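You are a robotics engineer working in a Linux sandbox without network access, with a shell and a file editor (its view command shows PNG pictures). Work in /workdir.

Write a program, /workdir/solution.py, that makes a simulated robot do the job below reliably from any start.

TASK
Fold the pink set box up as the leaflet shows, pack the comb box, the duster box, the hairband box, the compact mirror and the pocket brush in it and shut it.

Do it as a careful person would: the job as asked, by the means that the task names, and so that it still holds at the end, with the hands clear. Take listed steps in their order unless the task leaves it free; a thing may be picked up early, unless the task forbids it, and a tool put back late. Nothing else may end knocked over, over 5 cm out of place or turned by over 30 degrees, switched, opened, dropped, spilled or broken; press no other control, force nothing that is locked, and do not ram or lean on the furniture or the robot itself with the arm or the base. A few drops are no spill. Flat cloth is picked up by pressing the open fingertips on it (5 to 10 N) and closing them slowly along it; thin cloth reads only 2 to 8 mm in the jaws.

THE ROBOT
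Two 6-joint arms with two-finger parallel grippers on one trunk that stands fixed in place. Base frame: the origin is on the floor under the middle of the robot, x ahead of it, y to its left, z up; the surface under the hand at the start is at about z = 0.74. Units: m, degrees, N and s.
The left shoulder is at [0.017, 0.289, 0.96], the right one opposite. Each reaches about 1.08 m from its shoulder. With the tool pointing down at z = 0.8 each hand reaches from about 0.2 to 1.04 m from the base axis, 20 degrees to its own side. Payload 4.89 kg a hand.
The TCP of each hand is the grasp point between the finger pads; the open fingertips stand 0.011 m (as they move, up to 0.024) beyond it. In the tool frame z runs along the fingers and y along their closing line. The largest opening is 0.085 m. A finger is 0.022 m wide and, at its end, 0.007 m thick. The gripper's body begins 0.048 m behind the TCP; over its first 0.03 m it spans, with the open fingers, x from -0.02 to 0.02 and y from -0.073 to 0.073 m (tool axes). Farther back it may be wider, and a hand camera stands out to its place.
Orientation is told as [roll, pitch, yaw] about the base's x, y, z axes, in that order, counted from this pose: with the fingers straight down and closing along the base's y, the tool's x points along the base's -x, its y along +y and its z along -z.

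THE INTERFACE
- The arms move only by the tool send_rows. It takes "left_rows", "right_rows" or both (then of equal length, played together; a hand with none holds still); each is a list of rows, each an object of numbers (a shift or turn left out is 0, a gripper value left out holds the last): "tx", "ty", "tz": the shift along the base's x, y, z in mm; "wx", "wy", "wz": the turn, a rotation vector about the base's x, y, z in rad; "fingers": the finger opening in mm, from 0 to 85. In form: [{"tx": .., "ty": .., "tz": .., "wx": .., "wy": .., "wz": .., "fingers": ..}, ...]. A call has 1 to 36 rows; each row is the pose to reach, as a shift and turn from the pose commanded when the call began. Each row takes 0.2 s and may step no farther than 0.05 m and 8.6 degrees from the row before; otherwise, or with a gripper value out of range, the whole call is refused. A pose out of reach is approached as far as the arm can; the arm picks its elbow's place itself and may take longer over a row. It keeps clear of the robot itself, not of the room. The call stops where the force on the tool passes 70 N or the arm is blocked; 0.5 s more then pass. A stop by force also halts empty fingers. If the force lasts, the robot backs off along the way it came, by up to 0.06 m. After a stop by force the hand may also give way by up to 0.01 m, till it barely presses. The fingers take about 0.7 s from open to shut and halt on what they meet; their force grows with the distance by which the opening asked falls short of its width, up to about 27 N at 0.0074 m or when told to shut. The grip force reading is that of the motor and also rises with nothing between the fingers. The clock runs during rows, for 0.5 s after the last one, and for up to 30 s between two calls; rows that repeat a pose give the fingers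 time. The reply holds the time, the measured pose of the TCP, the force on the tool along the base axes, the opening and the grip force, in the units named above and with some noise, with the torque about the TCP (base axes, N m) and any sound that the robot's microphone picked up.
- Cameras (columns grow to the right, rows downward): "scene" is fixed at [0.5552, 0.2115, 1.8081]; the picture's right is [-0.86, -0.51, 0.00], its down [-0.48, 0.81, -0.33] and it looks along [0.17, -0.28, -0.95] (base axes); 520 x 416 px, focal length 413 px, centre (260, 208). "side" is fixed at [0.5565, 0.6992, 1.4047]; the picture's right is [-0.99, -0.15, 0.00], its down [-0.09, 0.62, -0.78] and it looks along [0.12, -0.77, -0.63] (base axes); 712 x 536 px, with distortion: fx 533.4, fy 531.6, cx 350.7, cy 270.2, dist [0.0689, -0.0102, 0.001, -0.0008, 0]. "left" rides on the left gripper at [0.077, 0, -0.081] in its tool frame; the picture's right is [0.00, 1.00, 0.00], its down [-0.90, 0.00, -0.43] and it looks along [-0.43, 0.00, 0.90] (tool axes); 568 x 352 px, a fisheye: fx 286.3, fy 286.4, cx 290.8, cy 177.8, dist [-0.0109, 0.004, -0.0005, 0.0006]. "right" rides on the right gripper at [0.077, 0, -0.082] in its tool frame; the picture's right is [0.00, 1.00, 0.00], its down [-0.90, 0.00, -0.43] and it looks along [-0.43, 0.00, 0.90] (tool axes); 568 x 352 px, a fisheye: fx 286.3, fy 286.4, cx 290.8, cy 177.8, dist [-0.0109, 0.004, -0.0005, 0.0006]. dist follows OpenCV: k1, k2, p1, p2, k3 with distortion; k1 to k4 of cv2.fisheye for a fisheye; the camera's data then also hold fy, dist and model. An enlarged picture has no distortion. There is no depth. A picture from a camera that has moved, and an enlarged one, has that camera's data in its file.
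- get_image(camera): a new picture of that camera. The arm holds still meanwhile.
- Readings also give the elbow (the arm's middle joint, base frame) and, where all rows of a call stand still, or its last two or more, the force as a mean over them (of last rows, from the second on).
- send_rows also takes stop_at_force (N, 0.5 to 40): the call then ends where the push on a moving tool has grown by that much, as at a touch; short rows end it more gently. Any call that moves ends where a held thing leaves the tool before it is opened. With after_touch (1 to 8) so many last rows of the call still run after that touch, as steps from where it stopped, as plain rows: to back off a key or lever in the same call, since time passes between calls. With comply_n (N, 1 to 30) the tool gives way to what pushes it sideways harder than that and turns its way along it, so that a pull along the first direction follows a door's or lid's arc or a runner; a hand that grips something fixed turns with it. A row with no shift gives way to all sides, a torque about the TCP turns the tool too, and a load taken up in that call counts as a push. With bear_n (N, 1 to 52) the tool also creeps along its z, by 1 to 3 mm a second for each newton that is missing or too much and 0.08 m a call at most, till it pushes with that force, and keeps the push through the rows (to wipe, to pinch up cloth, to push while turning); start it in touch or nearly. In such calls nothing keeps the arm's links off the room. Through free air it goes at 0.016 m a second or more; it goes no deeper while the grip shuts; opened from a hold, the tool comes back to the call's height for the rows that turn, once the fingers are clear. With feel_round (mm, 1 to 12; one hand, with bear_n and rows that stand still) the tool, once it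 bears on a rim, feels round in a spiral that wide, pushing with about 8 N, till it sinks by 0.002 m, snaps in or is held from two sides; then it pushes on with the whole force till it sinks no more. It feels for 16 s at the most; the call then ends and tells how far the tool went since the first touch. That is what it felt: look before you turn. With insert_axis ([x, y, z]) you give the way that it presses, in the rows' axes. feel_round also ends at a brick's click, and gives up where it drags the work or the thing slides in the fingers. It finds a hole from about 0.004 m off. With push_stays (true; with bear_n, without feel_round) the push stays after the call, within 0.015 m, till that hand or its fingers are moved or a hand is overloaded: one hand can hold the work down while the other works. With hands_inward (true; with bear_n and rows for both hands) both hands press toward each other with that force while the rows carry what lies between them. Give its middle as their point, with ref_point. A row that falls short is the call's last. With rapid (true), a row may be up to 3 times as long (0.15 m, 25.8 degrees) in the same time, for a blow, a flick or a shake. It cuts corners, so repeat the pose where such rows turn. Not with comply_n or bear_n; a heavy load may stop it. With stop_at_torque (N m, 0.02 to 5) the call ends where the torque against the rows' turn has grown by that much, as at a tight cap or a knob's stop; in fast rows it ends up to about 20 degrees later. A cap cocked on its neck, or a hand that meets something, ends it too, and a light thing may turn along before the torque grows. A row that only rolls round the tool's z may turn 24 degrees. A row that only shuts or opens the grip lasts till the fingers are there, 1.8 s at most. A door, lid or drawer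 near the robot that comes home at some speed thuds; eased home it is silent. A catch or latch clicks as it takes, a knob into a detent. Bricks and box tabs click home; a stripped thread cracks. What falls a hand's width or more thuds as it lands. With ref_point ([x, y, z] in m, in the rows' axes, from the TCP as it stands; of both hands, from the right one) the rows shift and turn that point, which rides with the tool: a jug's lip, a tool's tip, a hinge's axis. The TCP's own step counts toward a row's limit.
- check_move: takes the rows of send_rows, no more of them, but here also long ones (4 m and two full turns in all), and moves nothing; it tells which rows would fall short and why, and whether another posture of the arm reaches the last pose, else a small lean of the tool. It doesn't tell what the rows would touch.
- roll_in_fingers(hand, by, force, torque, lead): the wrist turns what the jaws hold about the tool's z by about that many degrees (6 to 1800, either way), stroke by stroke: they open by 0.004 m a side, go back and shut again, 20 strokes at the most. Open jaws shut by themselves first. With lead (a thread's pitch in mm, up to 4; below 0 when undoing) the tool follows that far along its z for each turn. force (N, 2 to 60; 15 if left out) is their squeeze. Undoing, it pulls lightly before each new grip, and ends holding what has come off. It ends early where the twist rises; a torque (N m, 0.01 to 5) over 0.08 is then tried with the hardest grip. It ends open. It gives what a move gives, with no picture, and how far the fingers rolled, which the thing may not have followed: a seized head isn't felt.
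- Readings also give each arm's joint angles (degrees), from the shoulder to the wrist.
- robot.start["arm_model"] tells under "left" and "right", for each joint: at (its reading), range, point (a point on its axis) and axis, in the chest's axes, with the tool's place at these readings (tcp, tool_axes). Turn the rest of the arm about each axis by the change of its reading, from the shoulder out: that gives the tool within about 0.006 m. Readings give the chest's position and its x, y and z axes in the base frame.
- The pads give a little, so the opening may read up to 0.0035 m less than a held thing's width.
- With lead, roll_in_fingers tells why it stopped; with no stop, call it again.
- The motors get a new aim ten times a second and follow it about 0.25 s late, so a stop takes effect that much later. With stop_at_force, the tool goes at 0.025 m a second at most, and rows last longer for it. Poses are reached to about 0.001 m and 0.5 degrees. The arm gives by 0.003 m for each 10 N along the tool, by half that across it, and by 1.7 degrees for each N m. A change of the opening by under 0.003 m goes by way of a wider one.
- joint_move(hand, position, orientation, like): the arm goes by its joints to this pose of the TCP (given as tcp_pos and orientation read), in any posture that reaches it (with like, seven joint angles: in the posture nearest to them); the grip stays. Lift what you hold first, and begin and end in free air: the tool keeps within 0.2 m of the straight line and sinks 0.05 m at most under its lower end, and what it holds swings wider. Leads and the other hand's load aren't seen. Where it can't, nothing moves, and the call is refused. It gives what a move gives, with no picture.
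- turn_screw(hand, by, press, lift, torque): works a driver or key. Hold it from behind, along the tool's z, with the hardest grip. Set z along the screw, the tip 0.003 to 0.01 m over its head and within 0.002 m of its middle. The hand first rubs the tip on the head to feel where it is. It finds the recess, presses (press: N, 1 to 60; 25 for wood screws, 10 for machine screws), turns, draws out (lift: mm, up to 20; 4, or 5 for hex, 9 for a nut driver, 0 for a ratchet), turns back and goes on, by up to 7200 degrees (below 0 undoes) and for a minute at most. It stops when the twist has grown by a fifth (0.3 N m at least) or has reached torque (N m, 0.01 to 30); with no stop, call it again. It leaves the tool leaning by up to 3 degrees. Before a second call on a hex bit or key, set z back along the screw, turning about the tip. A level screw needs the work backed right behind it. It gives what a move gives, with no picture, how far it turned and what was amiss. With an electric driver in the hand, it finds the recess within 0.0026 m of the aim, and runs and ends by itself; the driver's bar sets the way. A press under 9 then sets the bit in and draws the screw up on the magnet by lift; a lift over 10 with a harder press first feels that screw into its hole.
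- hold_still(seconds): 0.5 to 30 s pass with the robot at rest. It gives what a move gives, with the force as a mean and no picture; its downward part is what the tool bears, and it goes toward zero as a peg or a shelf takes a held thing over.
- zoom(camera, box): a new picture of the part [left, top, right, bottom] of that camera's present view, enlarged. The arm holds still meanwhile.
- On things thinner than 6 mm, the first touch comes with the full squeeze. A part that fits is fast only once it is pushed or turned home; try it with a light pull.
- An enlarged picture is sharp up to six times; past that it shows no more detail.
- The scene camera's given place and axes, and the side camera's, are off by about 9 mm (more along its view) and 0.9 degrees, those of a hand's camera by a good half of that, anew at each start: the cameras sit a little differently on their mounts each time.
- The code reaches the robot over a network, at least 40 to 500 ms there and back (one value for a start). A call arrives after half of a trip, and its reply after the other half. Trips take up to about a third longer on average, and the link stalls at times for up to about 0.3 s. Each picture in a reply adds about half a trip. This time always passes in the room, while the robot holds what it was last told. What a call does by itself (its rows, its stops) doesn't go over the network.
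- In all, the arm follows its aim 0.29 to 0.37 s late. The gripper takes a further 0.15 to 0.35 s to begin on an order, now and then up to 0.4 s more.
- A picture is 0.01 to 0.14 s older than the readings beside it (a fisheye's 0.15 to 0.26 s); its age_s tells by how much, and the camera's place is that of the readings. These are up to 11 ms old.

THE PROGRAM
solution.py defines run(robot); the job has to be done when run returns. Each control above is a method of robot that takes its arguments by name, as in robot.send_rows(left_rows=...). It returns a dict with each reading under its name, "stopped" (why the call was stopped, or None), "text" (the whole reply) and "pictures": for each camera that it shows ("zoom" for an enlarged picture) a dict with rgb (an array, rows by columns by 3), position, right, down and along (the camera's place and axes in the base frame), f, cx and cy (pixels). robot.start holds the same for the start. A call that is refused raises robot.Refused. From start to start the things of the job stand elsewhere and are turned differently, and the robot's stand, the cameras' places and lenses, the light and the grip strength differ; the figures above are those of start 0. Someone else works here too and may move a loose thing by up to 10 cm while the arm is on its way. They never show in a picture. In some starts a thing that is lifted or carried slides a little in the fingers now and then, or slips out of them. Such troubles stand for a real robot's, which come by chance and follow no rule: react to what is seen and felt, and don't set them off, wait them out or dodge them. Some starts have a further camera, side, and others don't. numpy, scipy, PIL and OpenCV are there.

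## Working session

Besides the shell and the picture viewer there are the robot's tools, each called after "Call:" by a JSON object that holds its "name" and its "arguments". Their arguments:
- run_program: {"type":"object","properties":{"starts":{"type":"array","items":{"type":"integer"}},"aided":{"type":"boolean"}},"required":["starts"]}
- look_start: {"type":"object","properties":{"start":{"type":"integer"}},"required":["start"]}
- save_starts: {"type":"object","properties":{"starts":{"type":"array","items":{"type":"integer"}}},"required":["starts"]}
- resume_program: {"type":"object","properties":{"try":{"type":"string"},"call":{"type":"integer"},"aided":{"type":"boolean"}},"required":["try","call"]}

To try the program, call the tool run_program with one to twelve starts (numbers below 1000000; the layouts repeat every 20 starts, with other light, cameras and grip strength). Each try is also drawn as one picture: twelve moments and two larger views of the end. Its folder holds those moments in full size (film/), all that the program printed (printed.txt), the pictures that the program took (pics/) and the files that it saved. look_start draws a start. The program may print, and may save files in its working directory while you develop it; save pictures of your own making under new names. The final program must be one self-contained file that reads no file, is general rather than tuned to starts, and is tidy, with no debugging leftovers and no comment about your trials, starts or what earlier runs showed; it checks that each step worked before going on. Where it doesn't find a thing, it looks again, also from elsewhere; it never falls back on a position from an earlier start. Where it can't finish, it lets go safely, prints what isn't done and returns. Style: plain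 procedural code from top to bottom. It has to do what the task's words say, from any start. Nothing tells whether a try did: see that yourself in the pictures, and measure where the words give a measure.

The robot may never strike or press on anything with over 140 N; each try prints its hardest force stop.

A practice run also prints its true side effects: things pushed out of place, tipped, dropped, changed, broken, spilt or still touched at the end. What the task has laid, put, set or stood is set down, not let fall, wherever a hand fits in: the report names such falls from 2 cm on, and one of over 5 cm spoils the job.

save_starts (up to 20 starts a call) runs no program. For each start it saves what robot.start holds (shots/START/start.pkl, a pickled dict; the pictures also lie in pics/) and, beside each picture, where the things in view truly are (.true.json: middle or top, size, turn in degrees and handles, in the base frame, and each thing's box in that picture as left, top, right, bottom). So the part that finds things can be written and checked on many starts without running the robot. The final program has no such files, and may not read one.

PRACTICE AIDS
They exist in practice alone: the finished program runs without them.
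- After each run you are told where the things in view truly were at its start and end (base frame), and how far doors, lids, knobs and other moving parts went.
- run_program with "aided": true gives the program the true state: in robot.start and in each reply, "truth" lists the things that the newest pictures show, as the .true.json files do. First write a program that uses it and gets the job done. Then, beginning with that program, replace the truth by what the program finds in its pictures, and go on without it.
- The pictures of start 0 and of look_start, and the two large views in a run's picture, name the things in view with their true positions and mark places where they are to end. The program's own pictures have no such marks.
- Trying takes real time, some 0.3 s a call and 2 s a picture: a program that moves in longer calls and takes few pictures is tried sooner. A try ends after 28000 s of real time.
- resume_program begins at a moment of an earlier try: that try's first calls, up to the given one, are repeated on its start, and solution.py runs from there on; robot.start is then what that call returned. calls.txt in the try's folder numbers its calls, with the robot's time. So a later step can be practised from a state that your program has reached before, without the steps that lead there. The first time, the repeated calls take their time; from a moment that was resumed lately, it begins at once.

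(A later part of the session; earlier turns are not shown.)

```bash
cd /workdir && cat src/b_vision.py src/d_survey.py
```

```text
# ---------------------------------------------------------------- pictures

def project(picture, points):
    """Pixels of base-frame points, allowing for the camera's mounting error."""
    error = EST[picture['camera']]
    axes = np.column_stack([picture['right'], picture['down'], picture['along']])
    origin = 1000 * np.asarray(picture['position']) + axes @ error[:3]
    seen = (points - origin) @ (axes @ cv2.Rodrigues(np.radians(error[3:]))[0])
    if picture.get('model') == 'fisheye':
        radius = np.hypot(seen[..., 0], seen[..., 1]) + 1e-9
        angle = np.arctan2(radius, seen[..., 2])
        scale = angle * np.polyval(list(picture['dist'])[::-1] + [1], angle ** 2) / radius
    else:
        scale = 1 / seen[..., 2]
    return seen[..., :2] * scale[..., None] * [picture['f'], picture.get('fy', picture['f'])] + [
        picture['cx'] - 0.5, picture['cy'] - 0.5]


def sample(image, pixels):
    return cv2.remap(image.astype(np.float32), pixels.astype(np.float32), None, cv2.INTER_LINEAR)


def tints(picture):
    """Brightness, magenta against green, and red against blue, of each pixel."""
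    if 'tints' not in picture:
        smooth = cv2.GaussianBlur(picture['rgb'].astype(np.float32), (0, 0), 0.8)
        red, green, blue = np.moveaxis(np.log(smooth + 4), 2, 0)
        picture['tints'] = smooth.max(axis=2), (red + blue) / 2 - green, red - blue
    return picture['tints']


def filled_hull(mask):
    image = np.zeros(mask.shape, np.uint8)
    if mask.any():
        cv2.fillConvexPoly(image, cv2.convexHull(cv2.findNonZero(mask.astype(np.uint8))), 1)
    return image > 0


def grown(mask, size):
    return cv2.dilate(mask.astype(np.uint8), np.ones((2 * size + 1, 2 * size + 1))) > 0


def colour_mask(picture, thing):
    """The pixels whose colour the thing may have. Glare turns an item white; the card's cut edges are thin and white."""
    neutral = STATE['neutral'][picture['camera']]
    if (thing, neutral) in picture:
        return picture[thing, neutral]
    bright, magenta, warm = tints(picture)
    teal = (bright > 70) & (magenta < -0.15) & (warm < neutral - 0.45)
    green = (magenta < -0.1) & (bright > 22) & (bright < 150) & ~teal
    pink = (magenta > 0.07) & (warm > neutral + 0.08) & (bright > 70)
    pink |= (magenta > 0.13) & (warm > neutral + 0.15) & (bright > 40) | (magenta > 0.02) & (bright > 245)
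    light = bright > (min(170, 1.7 * np.median(bright[green])) if green.any() else 120)
    not_blue, not_yellow = warm > min(neutral, 0) - 0.15, warm < max(neutral, 0) + 0.13
    white = light & (np.abs(magenta) < 0.06) & not_blue & not_yellow
    thin = cv2.morphologyEx(picture['rgb'][..., 1], cv2.MORPH_TOPHAT, np.ones((11, 11))) > 35
    mask = {
        'table': green,
        'box': pink | thin & grown(pink, 6) & (magenta > -0.06),
        'leaflet': light & (np.abs(magenta) < 0.08),
        'comb box': white,
        'duster box': light & (magenta < 0.04) & not_blue & ((magenta > -0.18) | (warm > neutral + 0.2)),
        'hairband box': white | (np.abs(magenta + 0.03) < 0.1) & (bright > 45) & (warm < neutral - 0.35 + 0.25 * light),
        'compact mirror': (bright > 70) & (magenta > 0.09) & (warm < neutral),
        'pocket brush': teal,
    }[thing]
    if thing == 'pocket brush':
        labels, count = label(grown(teal, 40 if picture['camera'] in HANDS else 14))
        for group in range(1, count + 1):
            mask = mask | grown(filled_hull(teal & (labels == group)), 2) & ~green & ~(pink & light)
    if thing in ITEMS:
        mask = ~grown(~grown(mask, 1), 1)
        gaps = label(~mask)[0]
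        mask |= np.bincount(gaps.ravel())[gaps] < 5000
    picture[thing, neutral] = mask
    return mask


def silhouette(picture, thing):
    image = np.zeros(picture['rgb'].shape[:2], np.uint8)
    for face in faces(thing):
        cv2.fillPoly(image, [np.round(16 * project(picture, face)).astype(np.int32)], 1, shift=4)
    return image


def find_edges(picture, thing, reach):
    """Match the thing's expected outline to the picture.

    Gives the matched points' indices, their outward normals, the pixels where the edge
    really is, and how many points were looked for, leaving out those that something hides.
    """
    rings = [project(picture, face) for face in faces(thing)]
    pixels = np.vstack(rings)
    normals = np.vstack([np.roll(ring, -1, axis=0) - ring for ring in rings])[:, ::-1] * [1, -1]
    normals /= np.linalg.norm(normals, axis=1, keepdims=True) + 1e-9
    covered = sample(silhouette(picture, thing), pixels[:, None] + normals[:, None] * np.array([[-3], [3]])) > 0.3
    normals[covered[:, 1]] *= -1
    in_view = ((pixels > 6) & (pixels < np.array(picture['rgb'].shape[1::-1]) - 7)).all(axis=1)
    index = np.flatnonzero((covered[:, 0] != covered[:, 1]) & in_view)
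    if not len(index):
        return index, normals[index], pixels[index], 0
    steps = np.arange(-reach - 3, reach + 3.1, 0.5)
    probes = pixels[index, None] + normals[index, None] * steps[:, None]
    mask = colour_mask(picture, thing)
    inside = sample(mask, probes)
    level = sample(picture['rgb'][..., 0] / 255 if thing == 'box' else cv2.blur(mask * 1.0, (3, 3)), probes)
    drop = (level[:, 4:-8] - level[:, 8:-4]) * (inside[:, :-12] > 0.5) * (inside[:, 12:] < 0.5)
    steps = steps[6:-6]
    best = np.argmax(drop * (1 - 0.5 * np.abs(steps) / reach), axis=1)
    weight = np.clip(drop, 0, 1) ** 2 * (np.abs(steps - steps[best, None]) <= 1.5)
    offset = (weight @ steps) / (weight.sum(axis=1) + 1e-9)
    found = drop[np.arange(len(best)), best] > 0.08
    edge = pixels[index] + normals[index] * offset[:, None]
    plain = sample(mask | colour_mask(picture, 'table'), probes[:, 2 * reach:2 * reach + 7:3]).min(axis=1) > 0.5
    return index[found], normals[index][found], edge[found], (found | plain).sum()


def fit(thing, pictures, free, reaches=(12, 8, 5, 3, 3)):
    """Adjust the free estimates (name: how far off each number may be) till the outline fits.

    Gives the share of the outline in view that the pictures bear out.
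    """
    slots = [(name, i) for name, spread in free.items() for i in range(len(spread))]
    spread = np.concatenate(list(free.values())).astype(float)
    EST.update({name: EST[name].copy() for name in free})
    moved, support = np.zeros(len(slots)), 0
    for reach in reaches:
        matches = [find_edges(picture, thing, reach) for picture in pictures]

        def misfit():
            points = np.vstack(faces(thing))
            return np.concatenate([((project(picture, points[index]) - edge) * normals).sum(axis=1)
                                   for picture, (index, normals, edge, _) in zip(pictures, matches)])

        errors = misfit()
        slopes = np.zeros((len(errors), len(slots)))
        for k, (name, i) in enumerate(slots):
            EST[name][i] += 0.01
            slopes[:, k] = (misfit() - errors) / 0.01
            EST[name][i] -= 0.01
        step = np.zeros(len(slots))
        for scale in (reach / 2, reach / 3, reach / 4, reach / 5):
            weighted = slopes.T / (1 + ((errors + slopes @ step) / scale) ** 2) ** 2 / (1 + reach / 3)
            step = -np.linalg.solve(weighted @ slopes + np.diag(spread ** -2), weighted @ errors + moved / spread ** 2)
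        for (name, i), change in zip(slots, step):
            EST[name][i] += change
        moved += step
        support = (np.abs(errors + slopes @ step) < 1.5).sum() / max(20, sum(match[3] for match in matches))
    return support


def mismatch(picture):
    """How many pixels show card where none is expected, or the table where card is expected."""
    drawn = silhouette(picture, 'box') > 0
    return (colour_mask(picture, 'box') & ~drawn).sum() + (colour_mask(picture, 'table') & drawn).sum()


def plan_grid(middle, half, spacing, height):
    """Base-frame points of a square, level grid."""
    ticks = np.arange(-half, half + 1, spacing)
    x, y = np.meshgrid(middle[0] + ticks, middle[1] + ticks)
    return np.dstack([x, y, np.full(x.shape, STATE['table'] + height)])


def middle_and_axis(points):
    spread = np.cov(points[:, :2].T)
    return points[:, :2].mean(axis=0), heading([spread[0, 0] - spread[1, 1], 2 * spread[0, 1]]) / 2


def may_lie_at(name, point):
    """An item lies on the table, not on the leaflet's face and not where another one is."""
    others = [np.linalg.norm(EST[item][:2] - point) for item in STATE['found'] - {name}]
    return clearance('edge', point) > 0 and clearance('leaflet', point) > 0 and min(others, default=99) > 20


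def overlap(picture, name):
    """How well an item's expected outline covers the patch of its colour there, from 0 to 1."""
    drawn, labels = silhouette(picture, name) > 0, label(colour_mask(picture, name))[0]
    patch = labels == np.bincount(labels[drawn], minlength=2)[1:].argmax() + 1
    return (drawn & patch).sum() / max(1, (drawn | patch).sum())


def search(thing, picture, middle, half):
    """Look for the thing anywhere within half of middle. Gives the support for the best place found."""
    if thing == 'box':
        spacing, height, area, reaches = 4, 0, 110000, (30, 24, 18, 12, 8, 5, 3, 3)
    else:
        length, breadth, tall = ITEMS[thing][0]
        spacing, height, area, reaches = 1.5, tall / 2, length * breadth, (10, 7, 5, 3, 3)
    grid = plan_grid(middle, half, spacing, height)
    pixels = project(picture, grid)
    labels = label(sample(colour_mask(picture, thing), pixels) > 0.5)[0]
    sizes = np.bincount(labels.ravel()) * spacing ** 2 / area
    best, best_place = 0, EST[thing]
    for blob in np.flatnonzero((sizes[1:] > 0.15) & (sizes[1:] < 2.5)) + 1:
        centre, axis = middle_and_axis(grid[labels == blob])
        if thing != 'box' and not may_lie_at(thing, centre):
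            continue
        around = plan_grid(centre, 100 * spacing, 2 * spacing, height)
        for angle in (axis, axis + 180, best_place[2]):
            EST[thing] = np.array([centre[0], centre[1], angle])
            for _ in range(2):
                drawn = around[sample(silhouette(picture, thing), project(picture, around)) > 0.5]
                if len(drawn):
                    EST[thing][:2] += centre - drawn[:, :2].mean(axis=0)
            support = fit(thing, [picture], {thing: (50, 50, 30)}, reaches)
            if thing != 'box':
                support = overlap(picture, thing)
            if support > best:
                best, best_place = support, EST[thing]
    EST[thing] = best_place
    return best


# ---------------------------------------------------------------- finding things

def locate_box(picture, *loose):
    """Find the box near where it was last seen, with the angles of the loose panels. Gives whether it is there."""
    before = dict(EST)
    for spread, reaches in ((5, (12, 8, 5, 3, 3)), (20, (40, 30, 20, 12, 8, 5, 3, 3))):
        if fit('box', [picture], {'box': (spread, spread, spread / 4), **{name: (8,) for name in loose}}, reaches) > 0.5:
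            return True
        EST.update(before)
    return False


def seen_angle(picture, name, angles):
    """Of these angles, the one at which the panel agrees best with the picture."""
    def misses(angle):
        set_folds({name: angle})
        return mismatch(picture)

    set_folds({name: min(angles, key=misses)})
    return EST[name][0]


def revise_folds(picture):
    """Correct the angle of each panel that plainly stands otherwise than believed."""
    for name in 2 * list(PANELS)[1:]:
        believed, misses = EST[name][0], mismatch(picture)
        seen_angle(picture, name, range(0, 101, 10))
        if mismatch(picture) > misses - 200:
            set_folds({name: believed})


def locate_item(name, picture):
    """Find an item where it was last seen or farther off. Gives how well it fits the picture."""
    before = EST[name]
    fit(name, [picture], {name: (8, 8, 10)}, (10, 7, 5, 3, 3))
    support = overlap(picture, name)
    if support < 0.8:
        EST[name] = before
        support = search(name, picture, before, 180)
    return support


def look_for(thing, scene):
    """Find a thing anywhere: in the scene picture, else with the hands' cameras. Gives that picture."""
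    if search(thing, scene, (700, 0), 720) > 0.5:
        return scene
    for x, y in [EST['box'][:2]] * (thing != 'box') + [(560, 280), (560, -280), (720, 470), (720, -470), (500, 60)]:
        hand = 'left' if y > 0 else 'right'
        view = base_pose(np.array([x, y, STATE['table'] + 300]), opening=85)
        move({hand: travel(hand, view, 300) + [view] * 2})
        picture = take(hand)
        park(hand)
        if search(thing, picture, (700, 0), 720) > 0.5:
            return picture
    raise Failed(f'the {thing} is nowhere to be seen')


def find_items(scene):
    for name in ITEMS:
        if name not in STATE['packed']:
            look_for(name, scene)
            STATE['found'].add(name)


def map_table(scene):
    """Make the maps of the distance to the table's edge and to the leaflet."""
    pixels = project(scene, plan_grid(MAP_MIDDLE, MAP_HALF, MAP_CELL, 0))
    green = binary_opening(sample(colour_mask(scene, 'table'), pixels) > 0.5, iterations=2)
    labels = label(green)[0]
    table = filled_hull(green & (np.bincount(labels.ravel())[labels] * MAP_CELL ** 2 > 20000))
    STATE['edge'] = MAP_CELL * (distance_transform_edt(table) - distance_transform_edt(~table))
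    pale = binary_closing(sample(colour_mask(scene, 'leaflet'), pixels) > 0.5, iterations=2)
    pale &= (STATE['edge'] > 15) & (sample(silhouette(scene, 'box'), pixels) < 0.1)
    labels = label(binary_opening(binary_fill_holes(pale), iterations=2))[0]
    if labels.any():
        sheet = labels == np.bincount(labels.ravel())[1:].argmax() + 1
        sheet = filled_hull(sheet | np.roll(sheet, 150 // MAP_CELL, axis=1))
        STATE['leaflet'] = MAP_CELL * distance_transform_edt(~sheet)


def note_white(picture):
    """The card's pink tells how warm this camera shows plain white."""
    _, magenta, warm = tints(picture)
    card = (cv2.erode(silhouette(picture, 'box'), np.ones((9, 9))) > 0) & (magenta > 0.07)
    if card.any():
        STATE['neutral'][picture['camera']] = np.median(warm[card]) - 0.23


def measure_table():
    heights = []
    for hand, y, camera in ((STATE['front'], -60, FRONT), (STATE['back'], 70, BACK)):
        move({hand: travel(hand, pose((0, y, 25), camera=camera))})
        if feel_down(hand, pose((0, y, -25), camera=camera)):
            heights.append(measured(hand)[0][2] - tip_length(0) - 1.7)
        move({hand: travel(hand, pose((0, 3 * y, 170), camera=camera))})
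    if not heights:
        raise Failed('the fingers do not meet the card')
    STATE['table'] = min(heights)


def calibrate():
    """See the flat blank from several sides: that gives its place and the cameras' mounting errors."""
    front, back = STATE['front'], STATE['back']
    pictures = []
    for x, y_front, y_back, across, lengthwise in ((-20, -110, 290, -1, -1), (-50, -60, 230, -1, 0), (0, -90, 240, 0, 1)):
        views = {front: pose((x, y_front, 170), camera=(across, -lengthwise, 0), opening=85),
                 back: pose((x, y_back, 170), camera=(across, lengthwise, 0), opening=85)}
        move({hand: travel(hand, view) + [view] * 2 for hand, view in views.items()})
        pictures += [take(front), take(back)]
    mount = (4, 4, 6, 0.4, 0.4, 0.4)
    support = fit('box', pictures, {'box': (25, 25, 2), 'left': mount, 'right': mount}, (30, 24, 18, 12, 8, 5, 3, 3))
    if support < 0.6:
        EST.update({hand: np.zeros(6) for hand in HANDS})
        raise Failed('the views of the blank do not agree')
    for picture in pictures[-2:]:
        note_white(picture)


def survey():
    STATE['found'].clear()
    set_folds({name: 0 for name in PANELS})
    park(*HANDS)
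    note_white(look_for('box', take('scene')))
    EST['box'][2] = wrap(EST['box'][2])
    STATE['mirror'] = np.sign(EST['box'][2])
    STATE['back'], STATE['front'] = HANDS if STATE['mirror'] > 0 else HANDS[::-1]
    measure_table()
    calibrate()
    park(*HANDS)
    scene = take_scene()
    fit('box', [scene], {'scene': (9, 9, 15, 1, 1, 1)}, (36, 28, 20, 12, 8, 5, 3, 3))
    map_table(scene)
    find_items(scene)
```

```bash
cd /workdir && cat src/e_items.py; cat dev/mk2.sh dev/wrap2.py dev/tl.sh dev/t10.py dev/off.py dev/t16.py dev/t17.py; cat src/x_catch.py
```

```text
# ---------------------------------------------------------------- handling the items

# Item: where along it the fingers take it, how high their tips are then, its place in the box,
# and whether it lies along the front wall there.
PACKING = {
    'comb box': (0, 4, (-38, -2), True),
    'duster box': (0, 11, (-40, -46), True),
    'hairband box': (0, 6, (50, -38), False),
    'compact mirror': (0, 4, (48, 36), False),
    'pocket brush': (18, 4, (-42, 44), True),
}
CARRY_HEIGHT = 72


def plan_grip(name):
    """The hand for an item, the end of the item that its camera is to face, and the way the fingers point."""
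    point = to_base((PACKING[name][0], 0, 0), name)
    hand = min(HANDS, key=lambda hand: reach(hand, point))
    outward = unit(np.append(point[:2] - ARM_BASE[hand], 0))
    if name == 'compact mirror':
        EST[name][2] = heading(outward)
    axis = frame(name)[1][:, 0]
    end = min((1, -1), key=lambda end: abs(wrist_turn(hand, point, end * axis))
              + 3 * max(0, 20 - clearance('leaflet', point + 100 * end * axis)))
    lean = np.clip((reach(hand, point) - 900) / 266, 0, 0.6)
    return hand, end, outward * lean - UP * np.sqrt(1 - lean ** 2)


def grip_pose(name, grip, lift, opening, place=None):
    """The fingers astride the item, lift above the pose in which they take it from the table."""
    _, end, along = grip
    offset, tips = PACKING[name][:2]
    breadth = ITEMS[name][0][1]
    camera = end * frame(name, place)[1][:, 0]
    axes = base_pose(np.zeros(3), along, camera)[1]
    tips = max(tips, 1 + np.abs(axes[2, :2]) @ (11, breadth / 2 + 7))
    return base_pose(to_base((offset, 0, tips + lift), name, place), along, camera, opening, breadth)


def close_in(name):
    """Bring the open fingers just over the item, following it if it has been moved. Gives the grip."""
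    _, breadth, tall = ITEMS[name][0]
    for _ in range(8):
        grip = plan_grip(name)
        hand = grip[0]
        park(other(hand))
        way = travel(hand, grip_pose(name, grip, 100, breadth + 24))
        for lift, tolerance in ((100, 25), (tall + 10, 4)):
            expected = EST[name].copy()
            move({hand: way + [grip_pose(name, grip, lift, breadth + 24)] * 3})
            if locate_item(name, take(hand)) < 0.4:
                raise Failed(f'the {name} is not where it was')
            if name == 'compact mirror':
                EST[name][2] = expected[2]
            if np.linalg.norm(EST[name][:2] - expected[:2]) > tolerance or abs(wrap(EST[name][2] - expected[2])) > tolerance:
                break
            way = []
        else:
            return grip
    raise Failed(f'the {name} does not lie still')


def pick_up(name):
    """Take the item between the fingers. Gives the grip."""
    _, breadth, tall = ITEMS[name][0]
    grip = close_in(name)
    hand = grip[0]
    move({hand: [grip_pose(name, grip, tall + 5, breadth + 24)]})
    if feel_down(hand, grip_pose(name, grip, 0, breadth + 24)):
        if tip_height(STATE[hand]) > tall / 2 + 4:
            raise Failed(f'the fingers meet something above the {name}')
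        move({hand: [raised(STATE[hand], tip_height(STATE[hand]) + 4)]})
    move({hand: [opened(hand, breadth - 14)] * 2})
    if not breadth - 9 < width(hand) < breadth + 6:
        raise Failed(f'the {name} is not between the fingers')
    STATE['carrying'] = hand, STATE[hand]
    return grip


def let_go(*hands):
    STATE['carrying'] = None
    move({hand: [opened(hand, min(85, width(hand) + 8))] * 2 for hand in hands})


def put_back():
    """Set a held item down where it was taken from."""
    hand, taken = STATE['carrying']
    if width(hand) > taken[2] + 3:
        move({hand: travel(hand, raised(taken, 40), CARRY_HEIGHT + 15)}, step=30)
        feel_down(hand, shifted(taken, -4 * UP), 3)


def carry(name, grip, place):
    """Bring the held item over the place."""
    hand, breadth = grip[0], ITEMS[name][0][1]
    above = grip_pose(name, grip, CARRY_HEIGHT, breadth - 14, place)
    move({hand: travel(hand, above, tip_height(above)) + [above] * 2}, step=30)
    if width(hand) < breadth - 11:
        raise Failed('it slipped out of the fingers')


def slide_in_fingers(name, picture, place):
    """How far the held item, which should hang over the place, has slid along the fingers' pads."""
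    item = colour_mask(picture, name)
    votes = 1.0 * item - ((colour_mask(picture, 'box') | colour_mask(picture, 'table')) & ~item)
    EST['lift'] = np.array([float(CARRY_HEIGHT)])

    def agreement(slide):
        EST[name] = place + slide
        return votes[silhouette(picture, name) > 0].sum()

    slide = max(np.outer(np.arange(-24, 25), frame(name, place)[1][:, 0]), key=agreement)
    EST.update({name: place + slide, 'lift': np.zeros(1)})
    return slide


def set_down(name, grip, place):
    """Lower the held item till it stands and let go. Gives a picture of it."""
    hand, breadth = grip[0], ITEMS[name][0][1]
    move({hand: [grip_pose(name, grip, CARRY_HEIGHT, breadth - 14, place)] * 2})
    feel_down(hand, grip_pose(name, grip, -4, breadth - 14, place), 3)
    let_go(hand)
    EST[name] = np.array(place)
    move({hand: [raised(STATE[hand], 60)] + [raised(STATE[hand], 100)] * 3}, step=25)
    return take(hand)


def lies_in_box(name):
    return np.abs(to_work(np.vstack(faces(name)))[:, :2] / (108, 85)).max() < 1


def pack(name):
    _, _, spot, lengthwise = PACKING[name]
    if np.linalg.norm(EST[name][:2] - to_base((*spot, 0))[:2]) > 12 or not lies_in_box(name):
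        grip = pick_up(name)
        hand, end, _ = grip
        camera = NEAR if lengthwise else own_side(hand)

        def slot():
            return np.append(to_base((*spot, 0))[:2], heading(end * frame()[1] @ camera))

        carry(name, grip, slot())
        picture = take(hand)
        slide = slide_in_fingers(name, picture, slot())
        if not locate_box(picture):
            raise Failed('the box is not where it was')
        if locate_item(name, set_down(name, grip, slot() - slide)) < 0.5 or not lies_in_box(name):
            raise Failed(f'the {name} is not seen in the box')
    STATE['packed'].append(name)
#!/bin/bash
# mk2.sh main [try call]
cd /workdir
if [ -n "$2" ]; then R="('$2', $3)"; else R=None; fi
(cat src/[a-w]_*.py src/y_start.py src/$1.py; echo "RESUME = $R"; cat dev/wrap2.py) > solution.py; python3 -m py_compile solution.py; python3 -m pyflakes solution.py 2>/dev/null

# ---- dev wrapper: records replies, logs against the truth; replays the first calls of an earlier try when resuming
import pickle as _pk, time as _time, traceback as _tb
_LOG = open('log.txt', 'w'); _T = {}; _N = [0]; _t0 = _time.time(); _fresh = [set()]
def _log(*a): _LOG.write(' '.join(map(str, a)) + '\n'); _LOG.flush()
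_print = print
def print(*a): _log('PRINT', *a); _print(*a)
def _true_box(T):
    P = {'right side': (106.1, 0), 'left side': (-106.1, 0), 'front wall': (0, -84.6), 'back wall': (0, 84.6)}
    P2 = {'lid': (0, 136.7), 'lid flap': (0, 298.6), 'left lid wing': (-102.5, 218.1), 'right lid wing': (102.5, 218.1), 'wall top': (0, -136.8), 'inner wall': (0, -141.3)}
    T = {n[13:]: t for n, t in T.items() if n.startswith('pink set box')}
    if '' not in T: return None
    A = [(0, 0)]; B = [T['']['centre'][:2]]
    for n, t in T.items():
        if n in P: A.append(P[n]); B.append(t['pivot'][:2])
        elif n in P2 and t['pivot'][2] < 0.7425: A.append(P2[n]); B.append(t['pivot'][:2])
    A = np.array(A, float); B = np.array(B) * 1000; a0 = np.radians(T['']['yaw']); a = A - A.mean(0); b = B - B.mean(0); w = 3600.
    yaw = np.arctan2((a[:, 0] * b[:, 1] - a[:, 1] * b[:, 0]).sum() + w * np.sin(a0), (a * b).sum() + w * np.cos(a0))
    R = np.array([[np.cos(yaw), -np.sin(yaw)], [np.sin(yaw), np.cos(yaw)]]); c = B.mean(0) - R @ A.mean(0)
    return np.array([c[0], c[1], wrap(np.degrees(yaw) + 90)])
def _short(n):
    n = n[13:]; m = STATE.get('mirror', 1)
    n = n.replace('right', 'far' if m > 0 else 'near').replace('left', 'near' if m > 0 else 'far'); w = n.split()
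    return {'inner wall': 'iw', 'wall top': 'wt', 'front wall': 'fw', 'back wall': 'bw', 'lid': 'lid', 'lid flap': 'flap'}.get(n) or (w[0][0].upper() + ('s' if 'side' in n else 'w' if 'wing' in n else w[1][0] + 'e'))
_ang = {}
def _truth(r):
    if 'truth' not in r or not r['truth']: return ''
    T = {t['name']: t for t in r['truth']}; _T.clear(); _T.update(T); ch = []
    for n, t in T.items():
        if 'now' in t:
            k = _short(n)
            if abs(t['now'] - _ang.get(k, 0)) > 1.4: _ang[k] = t['now']; ch.append(f"{k}={t['now']:.0f}")
    return ' '.join(ch)
def _err(thing):
    if thing == 'box':
        t = _true_box(_T)
        if t is None: return ''
        e = EST['box'] - t; w = frame()[1].T @ [e[0], e[1], 0]
        return f"err=({w[0]:.1f},{w[1]:.1f},{wrap(e[2]):.2f})"
    if thing not in _T: return ''
    t = _T[thing]; w = frame(thing)[1].T @ (np.append(EST[thing][:2], 0) - 1000 * np.append(t['centre'][:2], 0))
    return f"err=({w[0]:.1f},{w[1]:.1f},{wrap(2 * (EST[thing][2] - t['yaw'])) / 2 * (thing != 'compact mirror'):.1f})" + (f" TILT={t['tilt']}" if t['tilt'] > 3 else '')
class _Rec:
    def __init__(s, robot):
        s.robot = robot; s.Refused = robot.Refused; s.past = []; s.i = 0; s.start = robot.start
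        if RESUME:
            with open(f'/workdir/runs/{RESUME[0]}/rec.pkl', 'rb') as f:
                s.start = _pk.load(f)
                while len(s.past) < RESUME[1]: s.past.append(_pk.load(f))
        s.f = open('rec.pkl', 'wb'); _pk.dump(dict(s.start), s.f); _truth(s.start)
    def __getattr__(s, name):
        def call(**kw):
            if s.i < len(s.past):
                n, r = s.past[s.i]
                assert n == name, (s.i, n, name)
            else:
                try: r = dict(getattr(s.robot, name)(**kw))
                except s.Refused as e: r = str(e)
            s.i += 1; _N[0] = s.i
            if name in ('get_image', 'zoom') and not isinstance(r, str):
                r['_est'] = {k: v.copy() for k, v in EST.items()}
                r['_state'] = {k: STATE[k] for k in ('mirror', 'neutral', 'table', 'carrying')}
            _pk.dump((name, r), s.f); s.f.flush()
            if isinstance(r, str): _log(f'[{s.i}] REFUSED', r); raise s.Refused(r)
            who = [f.name for f in _tb.extract_stack()[:-1] if f.name not in ('move', 'take', 'wait', 'inner', '<listcomp>', 'feel_down')][-1]
            if name in ('get_image', 'zoom'): _log(f"[{s.i}] {who} pic {kw['camera']}", _truth(r))
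            else:
                extra = [l[:90] for l in r['text'].split('\n') if not l.startswith(('stops so far', 'time_s', 'left_', 'right_', 'chest', 'truth', 'left joints', 'right joints'))]
                fs = ''
                for h in HANDS:
                    f = frame()[1].T @ np.array(r.get(h + '_mean force', r[h + '_ft_force'])); tag = 'F' if h == STATE.get('front') else 'B'
                    if abs(f).max() > 2.5: fs += f" {tag}({f[0]:.0f},{f[1]:.0f},{f[2]:.0f})"
                    if h + '_rows' in kw and r[h + '_width'] > 0.001 and r[h + '_gripper_force'] > 5: fs += f" w={r[h + '_width'] * 1000:.1f}"
                _log(f"[{s.i}] {who} t={r['time_s']}{fs}", *extra, _truth(r))
            return r
        return call
def _hook(name, after):
    if name not in globals(): return
    f = globals()[name]
    def inner(*a, **k):
        out = f(*a, **k); after(out, *a); return out
    globals()[name] = inner
_sup = [0]
_hook('fit', lambda out, *a: _sup.__setitem__(0, out))
_hook('locate_box', lambda out, pic, *loose: _log(f"   > box {out} sup={_sup[0]:.2f} {EST['box'].round(0)} {_err('box')}", *(f"{n}={EST[n][0]:.0f}" for n in loose)))
_hook('locate_item', lambda out, thing, *a: _log(f"   > {thing} sup={float(out or 0):.2f} {EST[thing].round(0)} {_err(thing)}"))
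_hook('search', lambda out, thing, *a: _log(f"   > search {thing} sup={out:.2f} {EST[thing].round(0)} {_err(thing)}"))
_hook('calibrate', lambda out, *a: _log(f"   > calibrated {_err('box')}", *(EST[c].round(1) for c in ('left', 'right', 'scene')), {k: round(float(v), 2) for k, v in STATE['neutral'].items()}))
_hook('measure_table', lambda out, *a: _log("   > table", STATE['table'], np.round(STATE.get('touched', 0), 1)))
_hook('seen_angle', lambda out, pic, name, *a: pic['camera'] == 'scene' or _log("   > seen", name, np.round(out)))
_hook('slide_in_fingers', lambda out, name, *a: _log("   > slide", np.round(out, 1), _err(name)))
_hook('choose_place', lambda out, *a: _log("   > place", EST['box'].round(0), '->', np.round(out)))
_hook('lid_gap', lambda out, *a: _log("   > lid gap", np.round(out, 1)))
_inner_run = run
def run(robot):
    try: _inner_run(_Rec(robot))
    except Exception: _log(_tb.format_exc()); _print('CRASH')
    _log('END real', round(_time.time() - _t0))
_hook('revise_folds', lambda out, *a: _log("   > revised", {n: round(EST[n][0]) for n in PANELS}))
#!/bin/bash
# tl.sh run n : last n log lines before the traceback, with the error
for d in /workdir/runs/$1; do echo "== $(basename $d)"; grep -v '^  File\|^    \|^Traceback\|^$\|^END' $d/log.txt | tail -$2 | cut -c1-${3:-170}; done
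exec(open('/workdir/dev/off.py').read())
ims=[]
for a in sys.argv[2:]:
    r,i=a.split(':'); pic=at(rec(r),int(i)); ims.append(tagged(pic['rgb'].copy(),a))
montage(ims,int(sys.argv[1]))
import sys, time, glob; sys.path.insert(0,'/workdir/dev')
from cam import load, truth
from rec import rec
from PIL import Image
for f in sorted(glob.glob('/workdir/src/[a-w]_*.py'))+['/workdir/src/y_start.py']: exec(open(f).read())
_w=open('/workdir/dev/wrap2.py').read(); exec(_w[_w.index('def _true_box'):_w.index('class _Rec')]); _T={}
class R:
    def __init__(s,st): s.start=st
def scene(s):
    st=load(s); start(R(st)); T=truth(s); _T.clear(); _T.update(T); pic=dict(st['pictures']['scene'],camera='scene')
    tb=_true_box(T); STATE['mirror']=np.sign(sind(tb[2])); EST['box']=tb
    STATE['back'], STATE['front'] = HANDS if STATE['mirror'] > 0 else HANDS[::-1]
    fit('box',[pic],{'scene':(9,9,15,1,1,1)},(20,16,12,8,5,3,3)); note_white(pic)
    return pic,T
def at(Rr,i):
    """restore the state at picture call i"""
    start(R(Rr[0][1])); r=Rr[i][1]; EST.update({k:v.copy() for k,v in r['_est'].items()}); STATE.update(r['_state'])
    STATE['back'], STATE['front'] = HANDS if STATE['mirror'] > 0 else HANDS[::-1]
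    _T.clear(); _T.update({t['name']:t for t in r.get('truth',[])})
    c=list(r['pictures'])[0]; return dict(r['pictures'][c],camera=c)
def overlay(pic,things):
    im=pic['rgb'].copy()
    for t in things:
        cs=cv2.findContours(silhouette(pic,t),cv2.RETR_LIST,cv2.CHAIN_APPROX_NONE)[0]; cv2.drawContours(im,cs,-1,(0,255,255),1)
    return im
def montage(ims,cols,w=None,name='a'):
    w=w or ims[0].shape[1]; ims=[cv2.resize(i,(w,int(i.shape[0]*w/i.shape[1])),interpolation=cv2.INTER_AREA) for i in ims]; h=max(i.shape[0] for i in ims)
    out=np.zeros((h*((len(ims)+cols-1)//cols),w*cols,3),np.uint8)
    for k,i in enumerate(ims): out[k//cols*h:k//cols*h+i.shape[0],k%cols*w:(k%cols+1)*w]=i
    Image.fromarray(out).save(f'/workdir/dev/{name}.png')
def tagged(im,text):
    im=np.ascontiguousarray(im); cv2.putText(im,str(text),(5,18),0,0.55,(255,255,0),2); return im
exec(open('/workdir/dev/off.py').read())
import pickle
for r in sys.argv[1:]:
    Rr=rec(r)
    idx=[i for i,(n,x) in enumerate(Rr) if n=='zoom'][:4]
    tiles=[Rr[i][1]['pictures']['zoom'] for i in idx]
    later=[i for i,(n,x) in enumerate(Rr) if n=='get_image' and i>idx[-1]]
    at(Rr,later[0]); sc=dict(tiles[0],camera='scene',rgb=np.vstack([np.hstack([tiles[0]['rgb'],tiles[1]['rgb']]),np.hstack([tiles[2]['rgb'],tiles[3]['rgb']])]))
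    map_table(sc); E=STATE['edge']; L=STATE.get('leaflet')
    print(r,[ (t['name'],np.round(np.array(t['centre'])*1000),t.get('size'),t.get('yaw')) for t in Rr[0][1]['truth'] if 'table' in t['name'] or 'desk' in t['name'] or 'bench' in t['name']])
    for i,(n,x) in enumerate(Rr):
        if n=='send_rows' and 'passed its limit' in x['text']:
            j=max(k for k in later if k<i); at(Rr,j); STATE['edge']=E
            for h in HANDS:
                p=1000*np.array(x[h+'_tcp_pos']); print('  ',i,h,p.round(0),to_work(p).round(1),'edge',clearance('edge',p).round(0), x[h+'_joint angles'])
            print('   ',x['text'][:400].split('\n')[0])
exec(open('/workdir/dev/off.py').read())
import re
ims=[]
for r in ('036_start25','036_start33','036_start36'):
    Rr=rec(r); L=open(f'/workdir/runs/{r}/log.txt').read()
    ids=[int(x) for x in re.findall(r'\[(\d+)\] (?:raise_lid|shut_lid) pic',L)]
    for i in (ids[0],ids[2]):
        pic=at(Rr,i); ims.append(tagged(overlay(pic,['box']),f'{r}:{i}'))
        name='back wall' if i==ids[0] else 'lid'
        b=EST[name][0]; out=[]
        for a in (range(0,45,5) if name=='back wall' else range(80,100,2)):
            set_folds({name:a}); out.append((a,mismatch(pic)))
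        print(r,name,_T.get('pink set box '+name,{}).get('now'),out)
montage(ims,2)


def run(robot):
    start(robot)
    survey()
    hand = STATE['front']
    out = np.array([-1.0, 0, 0])
    def at(v, radius, lift, y=0):
        p = np.array([-106 - radius, -60 + y, lift + 1.5], float)
        t = edge_pose(p, out, NEAR, 4)
        return t[:2] + (4 if v == 'E' else 0,)
    res = {}
    V = 'AFSGHE'
    for k in range(78):
        v = V[k % 6]
        try:
            if k % 12 == 0 and other(hand) in STATE['holds']:
                look(hand, -90)
            hold(other(hand), 70, -90)
            L = 52.3
            y0 = -12 * (v == 'H')
            d = -1.5 if v == 'G' else -3
            way = [at(v, L + 6, lift, y0) for lift in (8, 1, 1, d + 0.5)]
            move({hand: (travel(hand, at(v, L + 6, 40, y0)) if tip_height(STATE[hand]) > 30 else []) + way})
            p0 = to_work(measured(hand)[0])
            tag = ''
            if v == 'S':
                move({hand: [at(v, L - 8, d)]}, step=1, stop_at_force=9)
                tag = 's' * bool(STATE['reply']['stopped'])
                STATE[hand] = measured(hand) + (0,)
                wait(0.5)
            else:
                move({hand: [at(v, L - 4, d, -y0 / 2)] * 3}, step={'F': 1, 'H': 4}.get(v, 2))
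            f = frame()[1].T @ force(hand)
            res.setdefault(v, []).append(f'{tag}{-f[0]:.0f}/{f[2]:.0f}/{(to_work(measured(hand)[0]) - p0)[0]:.0f}')
            if v == 'S':
                move({hand: [raised(STATE[hand], 10)]}); STATE[hand] = measured(hand) + (0,)
            move({hand: [at(v, L + 6, 1), at(v, L + 6, 10)]})
        except Failed as e:
            res.setdefault(v, []).append('SPIKE' if '70 N' in str(e) or 'limit' in str(e) else 'X')
            STATE['holds'].clear()
            move({h: [raised(STATE[h], 50)] for h in HANDS})
    for v in res: _log('RES', v, *res[v])
```

```bash
cd /workdir && for s in 22 39 37 50; do echo "== $s"; grep -n "raise_lid\|steady_box" runs/039_start$s/log.txt | head -12 | cut -c1-200; done; ls runs/039_start22 runs/039_start22/film
```

```text
== 22
284:[213] steady_box t=468.8 F(-3,-1,10) 
285:[214] raise_lid t=472.8 F(-2,-0,10) 
286:[215] raise_lid t=474.9 F(-3,-1,10) B(-0,3,0) w=2.1 flap=81
287:[216] raise_lid t=477.7 F(-1,-4,8) w=2.1 flap=32 lid=58
288:[217] raise_lid t=482.2 F(-0,-3,10) 
289:[218] raise_lid t=484.0 F(0,-0,6) w=2.1 flap=54 lid=23
290:[219] raise_lid t=485.9 F(0,-0,6) 
291:[220] raise_lid t=489.9 F(-0,-1,6) Ns=89
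292:[221] raise_lid pic right 
== 39
332:[244] steady_box t=519.8 F(-3,-1,10) 
333:[245] raise_lid t=523.6 F(-3,-1,10) 
334:[246] raise_lid t=525.7 F(-2,-1,10) w=1.8 flap=79
335:[247] raise_lid t=528.4 F(-0,-6,9) w=1.8 flap=32 lid=55
336:[248] raise_lid t=532.9 F(-0,-3,9) 
337:[249] raise_lid t=534.7 F(-1,-0,4) w=1.8 flap=53 lid=26
338:[250] raise_lid t=536.6 F(-0,-0,5) lid=23
339:[251] raise_lid t=540.5 F(-0,-1,5) 
340:[252] raise_lid pic right 
== 37
321:[241] steady_box t=546.6 F(-3,-0,10) 
322:[242] raise_lid t=550.6 F(-2,-0,10) 
323:[243] raise_lid t=552.8 w=1.7 F(-1,-0,10) flap=80
324:[244] raise_lid t=555.6 B(1,1,3) w=1.7 F(0,-1,8) flap=41 lid=12
325:[245] raise_lid t=560.3 B(1,1,3) F(-0,-0,9) 
326:[246] raise_lid t=563.0 B(-1,3,2) w=1.7 F(0,-0,8) flap=60 lid=1
327:[247] raise_lid t=565.0 F(-0,-1,8) flap=58 lid=-1
328:[248] raise_lid t=569.0 F(-0,-1,8) 
329:[249] raise_lid pic left 
== 50
287:[214] steady_box t=486.8 F(-2,-1,9) 
288:[215] raise_lid t=490.8 F(-1,-0,10) 
289:[216] raise_lid t=493.0 w=2.1 F(-2,-1,9) flap=79
290:[217] raise_lid t=495.7 w=2.1 F(-1,-1,6) flap=41 lid=12
291:[218] raise_lid t=500.4 F(-1,-1,7) 
292:[219] raise_lid t=502.1 w=2.1 F(0,-2,7) flap=58 lid=2
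293:[220] raise_lid t=504.1 F(0,-1,7) flap=55 lid=1
294:[221] raise_lid t=508.1 F(0,-1,7) 
295:[222] raise_lid pic left 
runs/039_start22:
calls.txt
film
film.png
log.txt
pics
printed.txt
rec.pkl
solution.py

runs/039_start22/film:
00_0s.png
01_27s.png
02_52s.png
03_80s.png
04_107s.png
05_146s.png
06_190s.png
07_238s.png
08_299s.png
09_377s.png
10_469s.png
11_571s.png
```

```bash
cd /workdir && python3 dev/t10.py 2 035_start0:199 035_start0:204 2>&1 | tail -2; cp dev/a.png dev/b.png; ls runs | tail -30 | tr '\n' ' '
```

```text
036_start22 036_start25 036_start27 036_start33 036_start36 036_start37 036_start39 037_start1 037_start13 037_start19 037_start33 037_start53 037_start7 038_start13 038_start19 038_start33 038_start39 038_start59 039_start21 039_start22 039_start27 039_start37 039_start39 039_start43 039_start44 039_start46 039_start48 039_start50 039_start51 039_start54 
```

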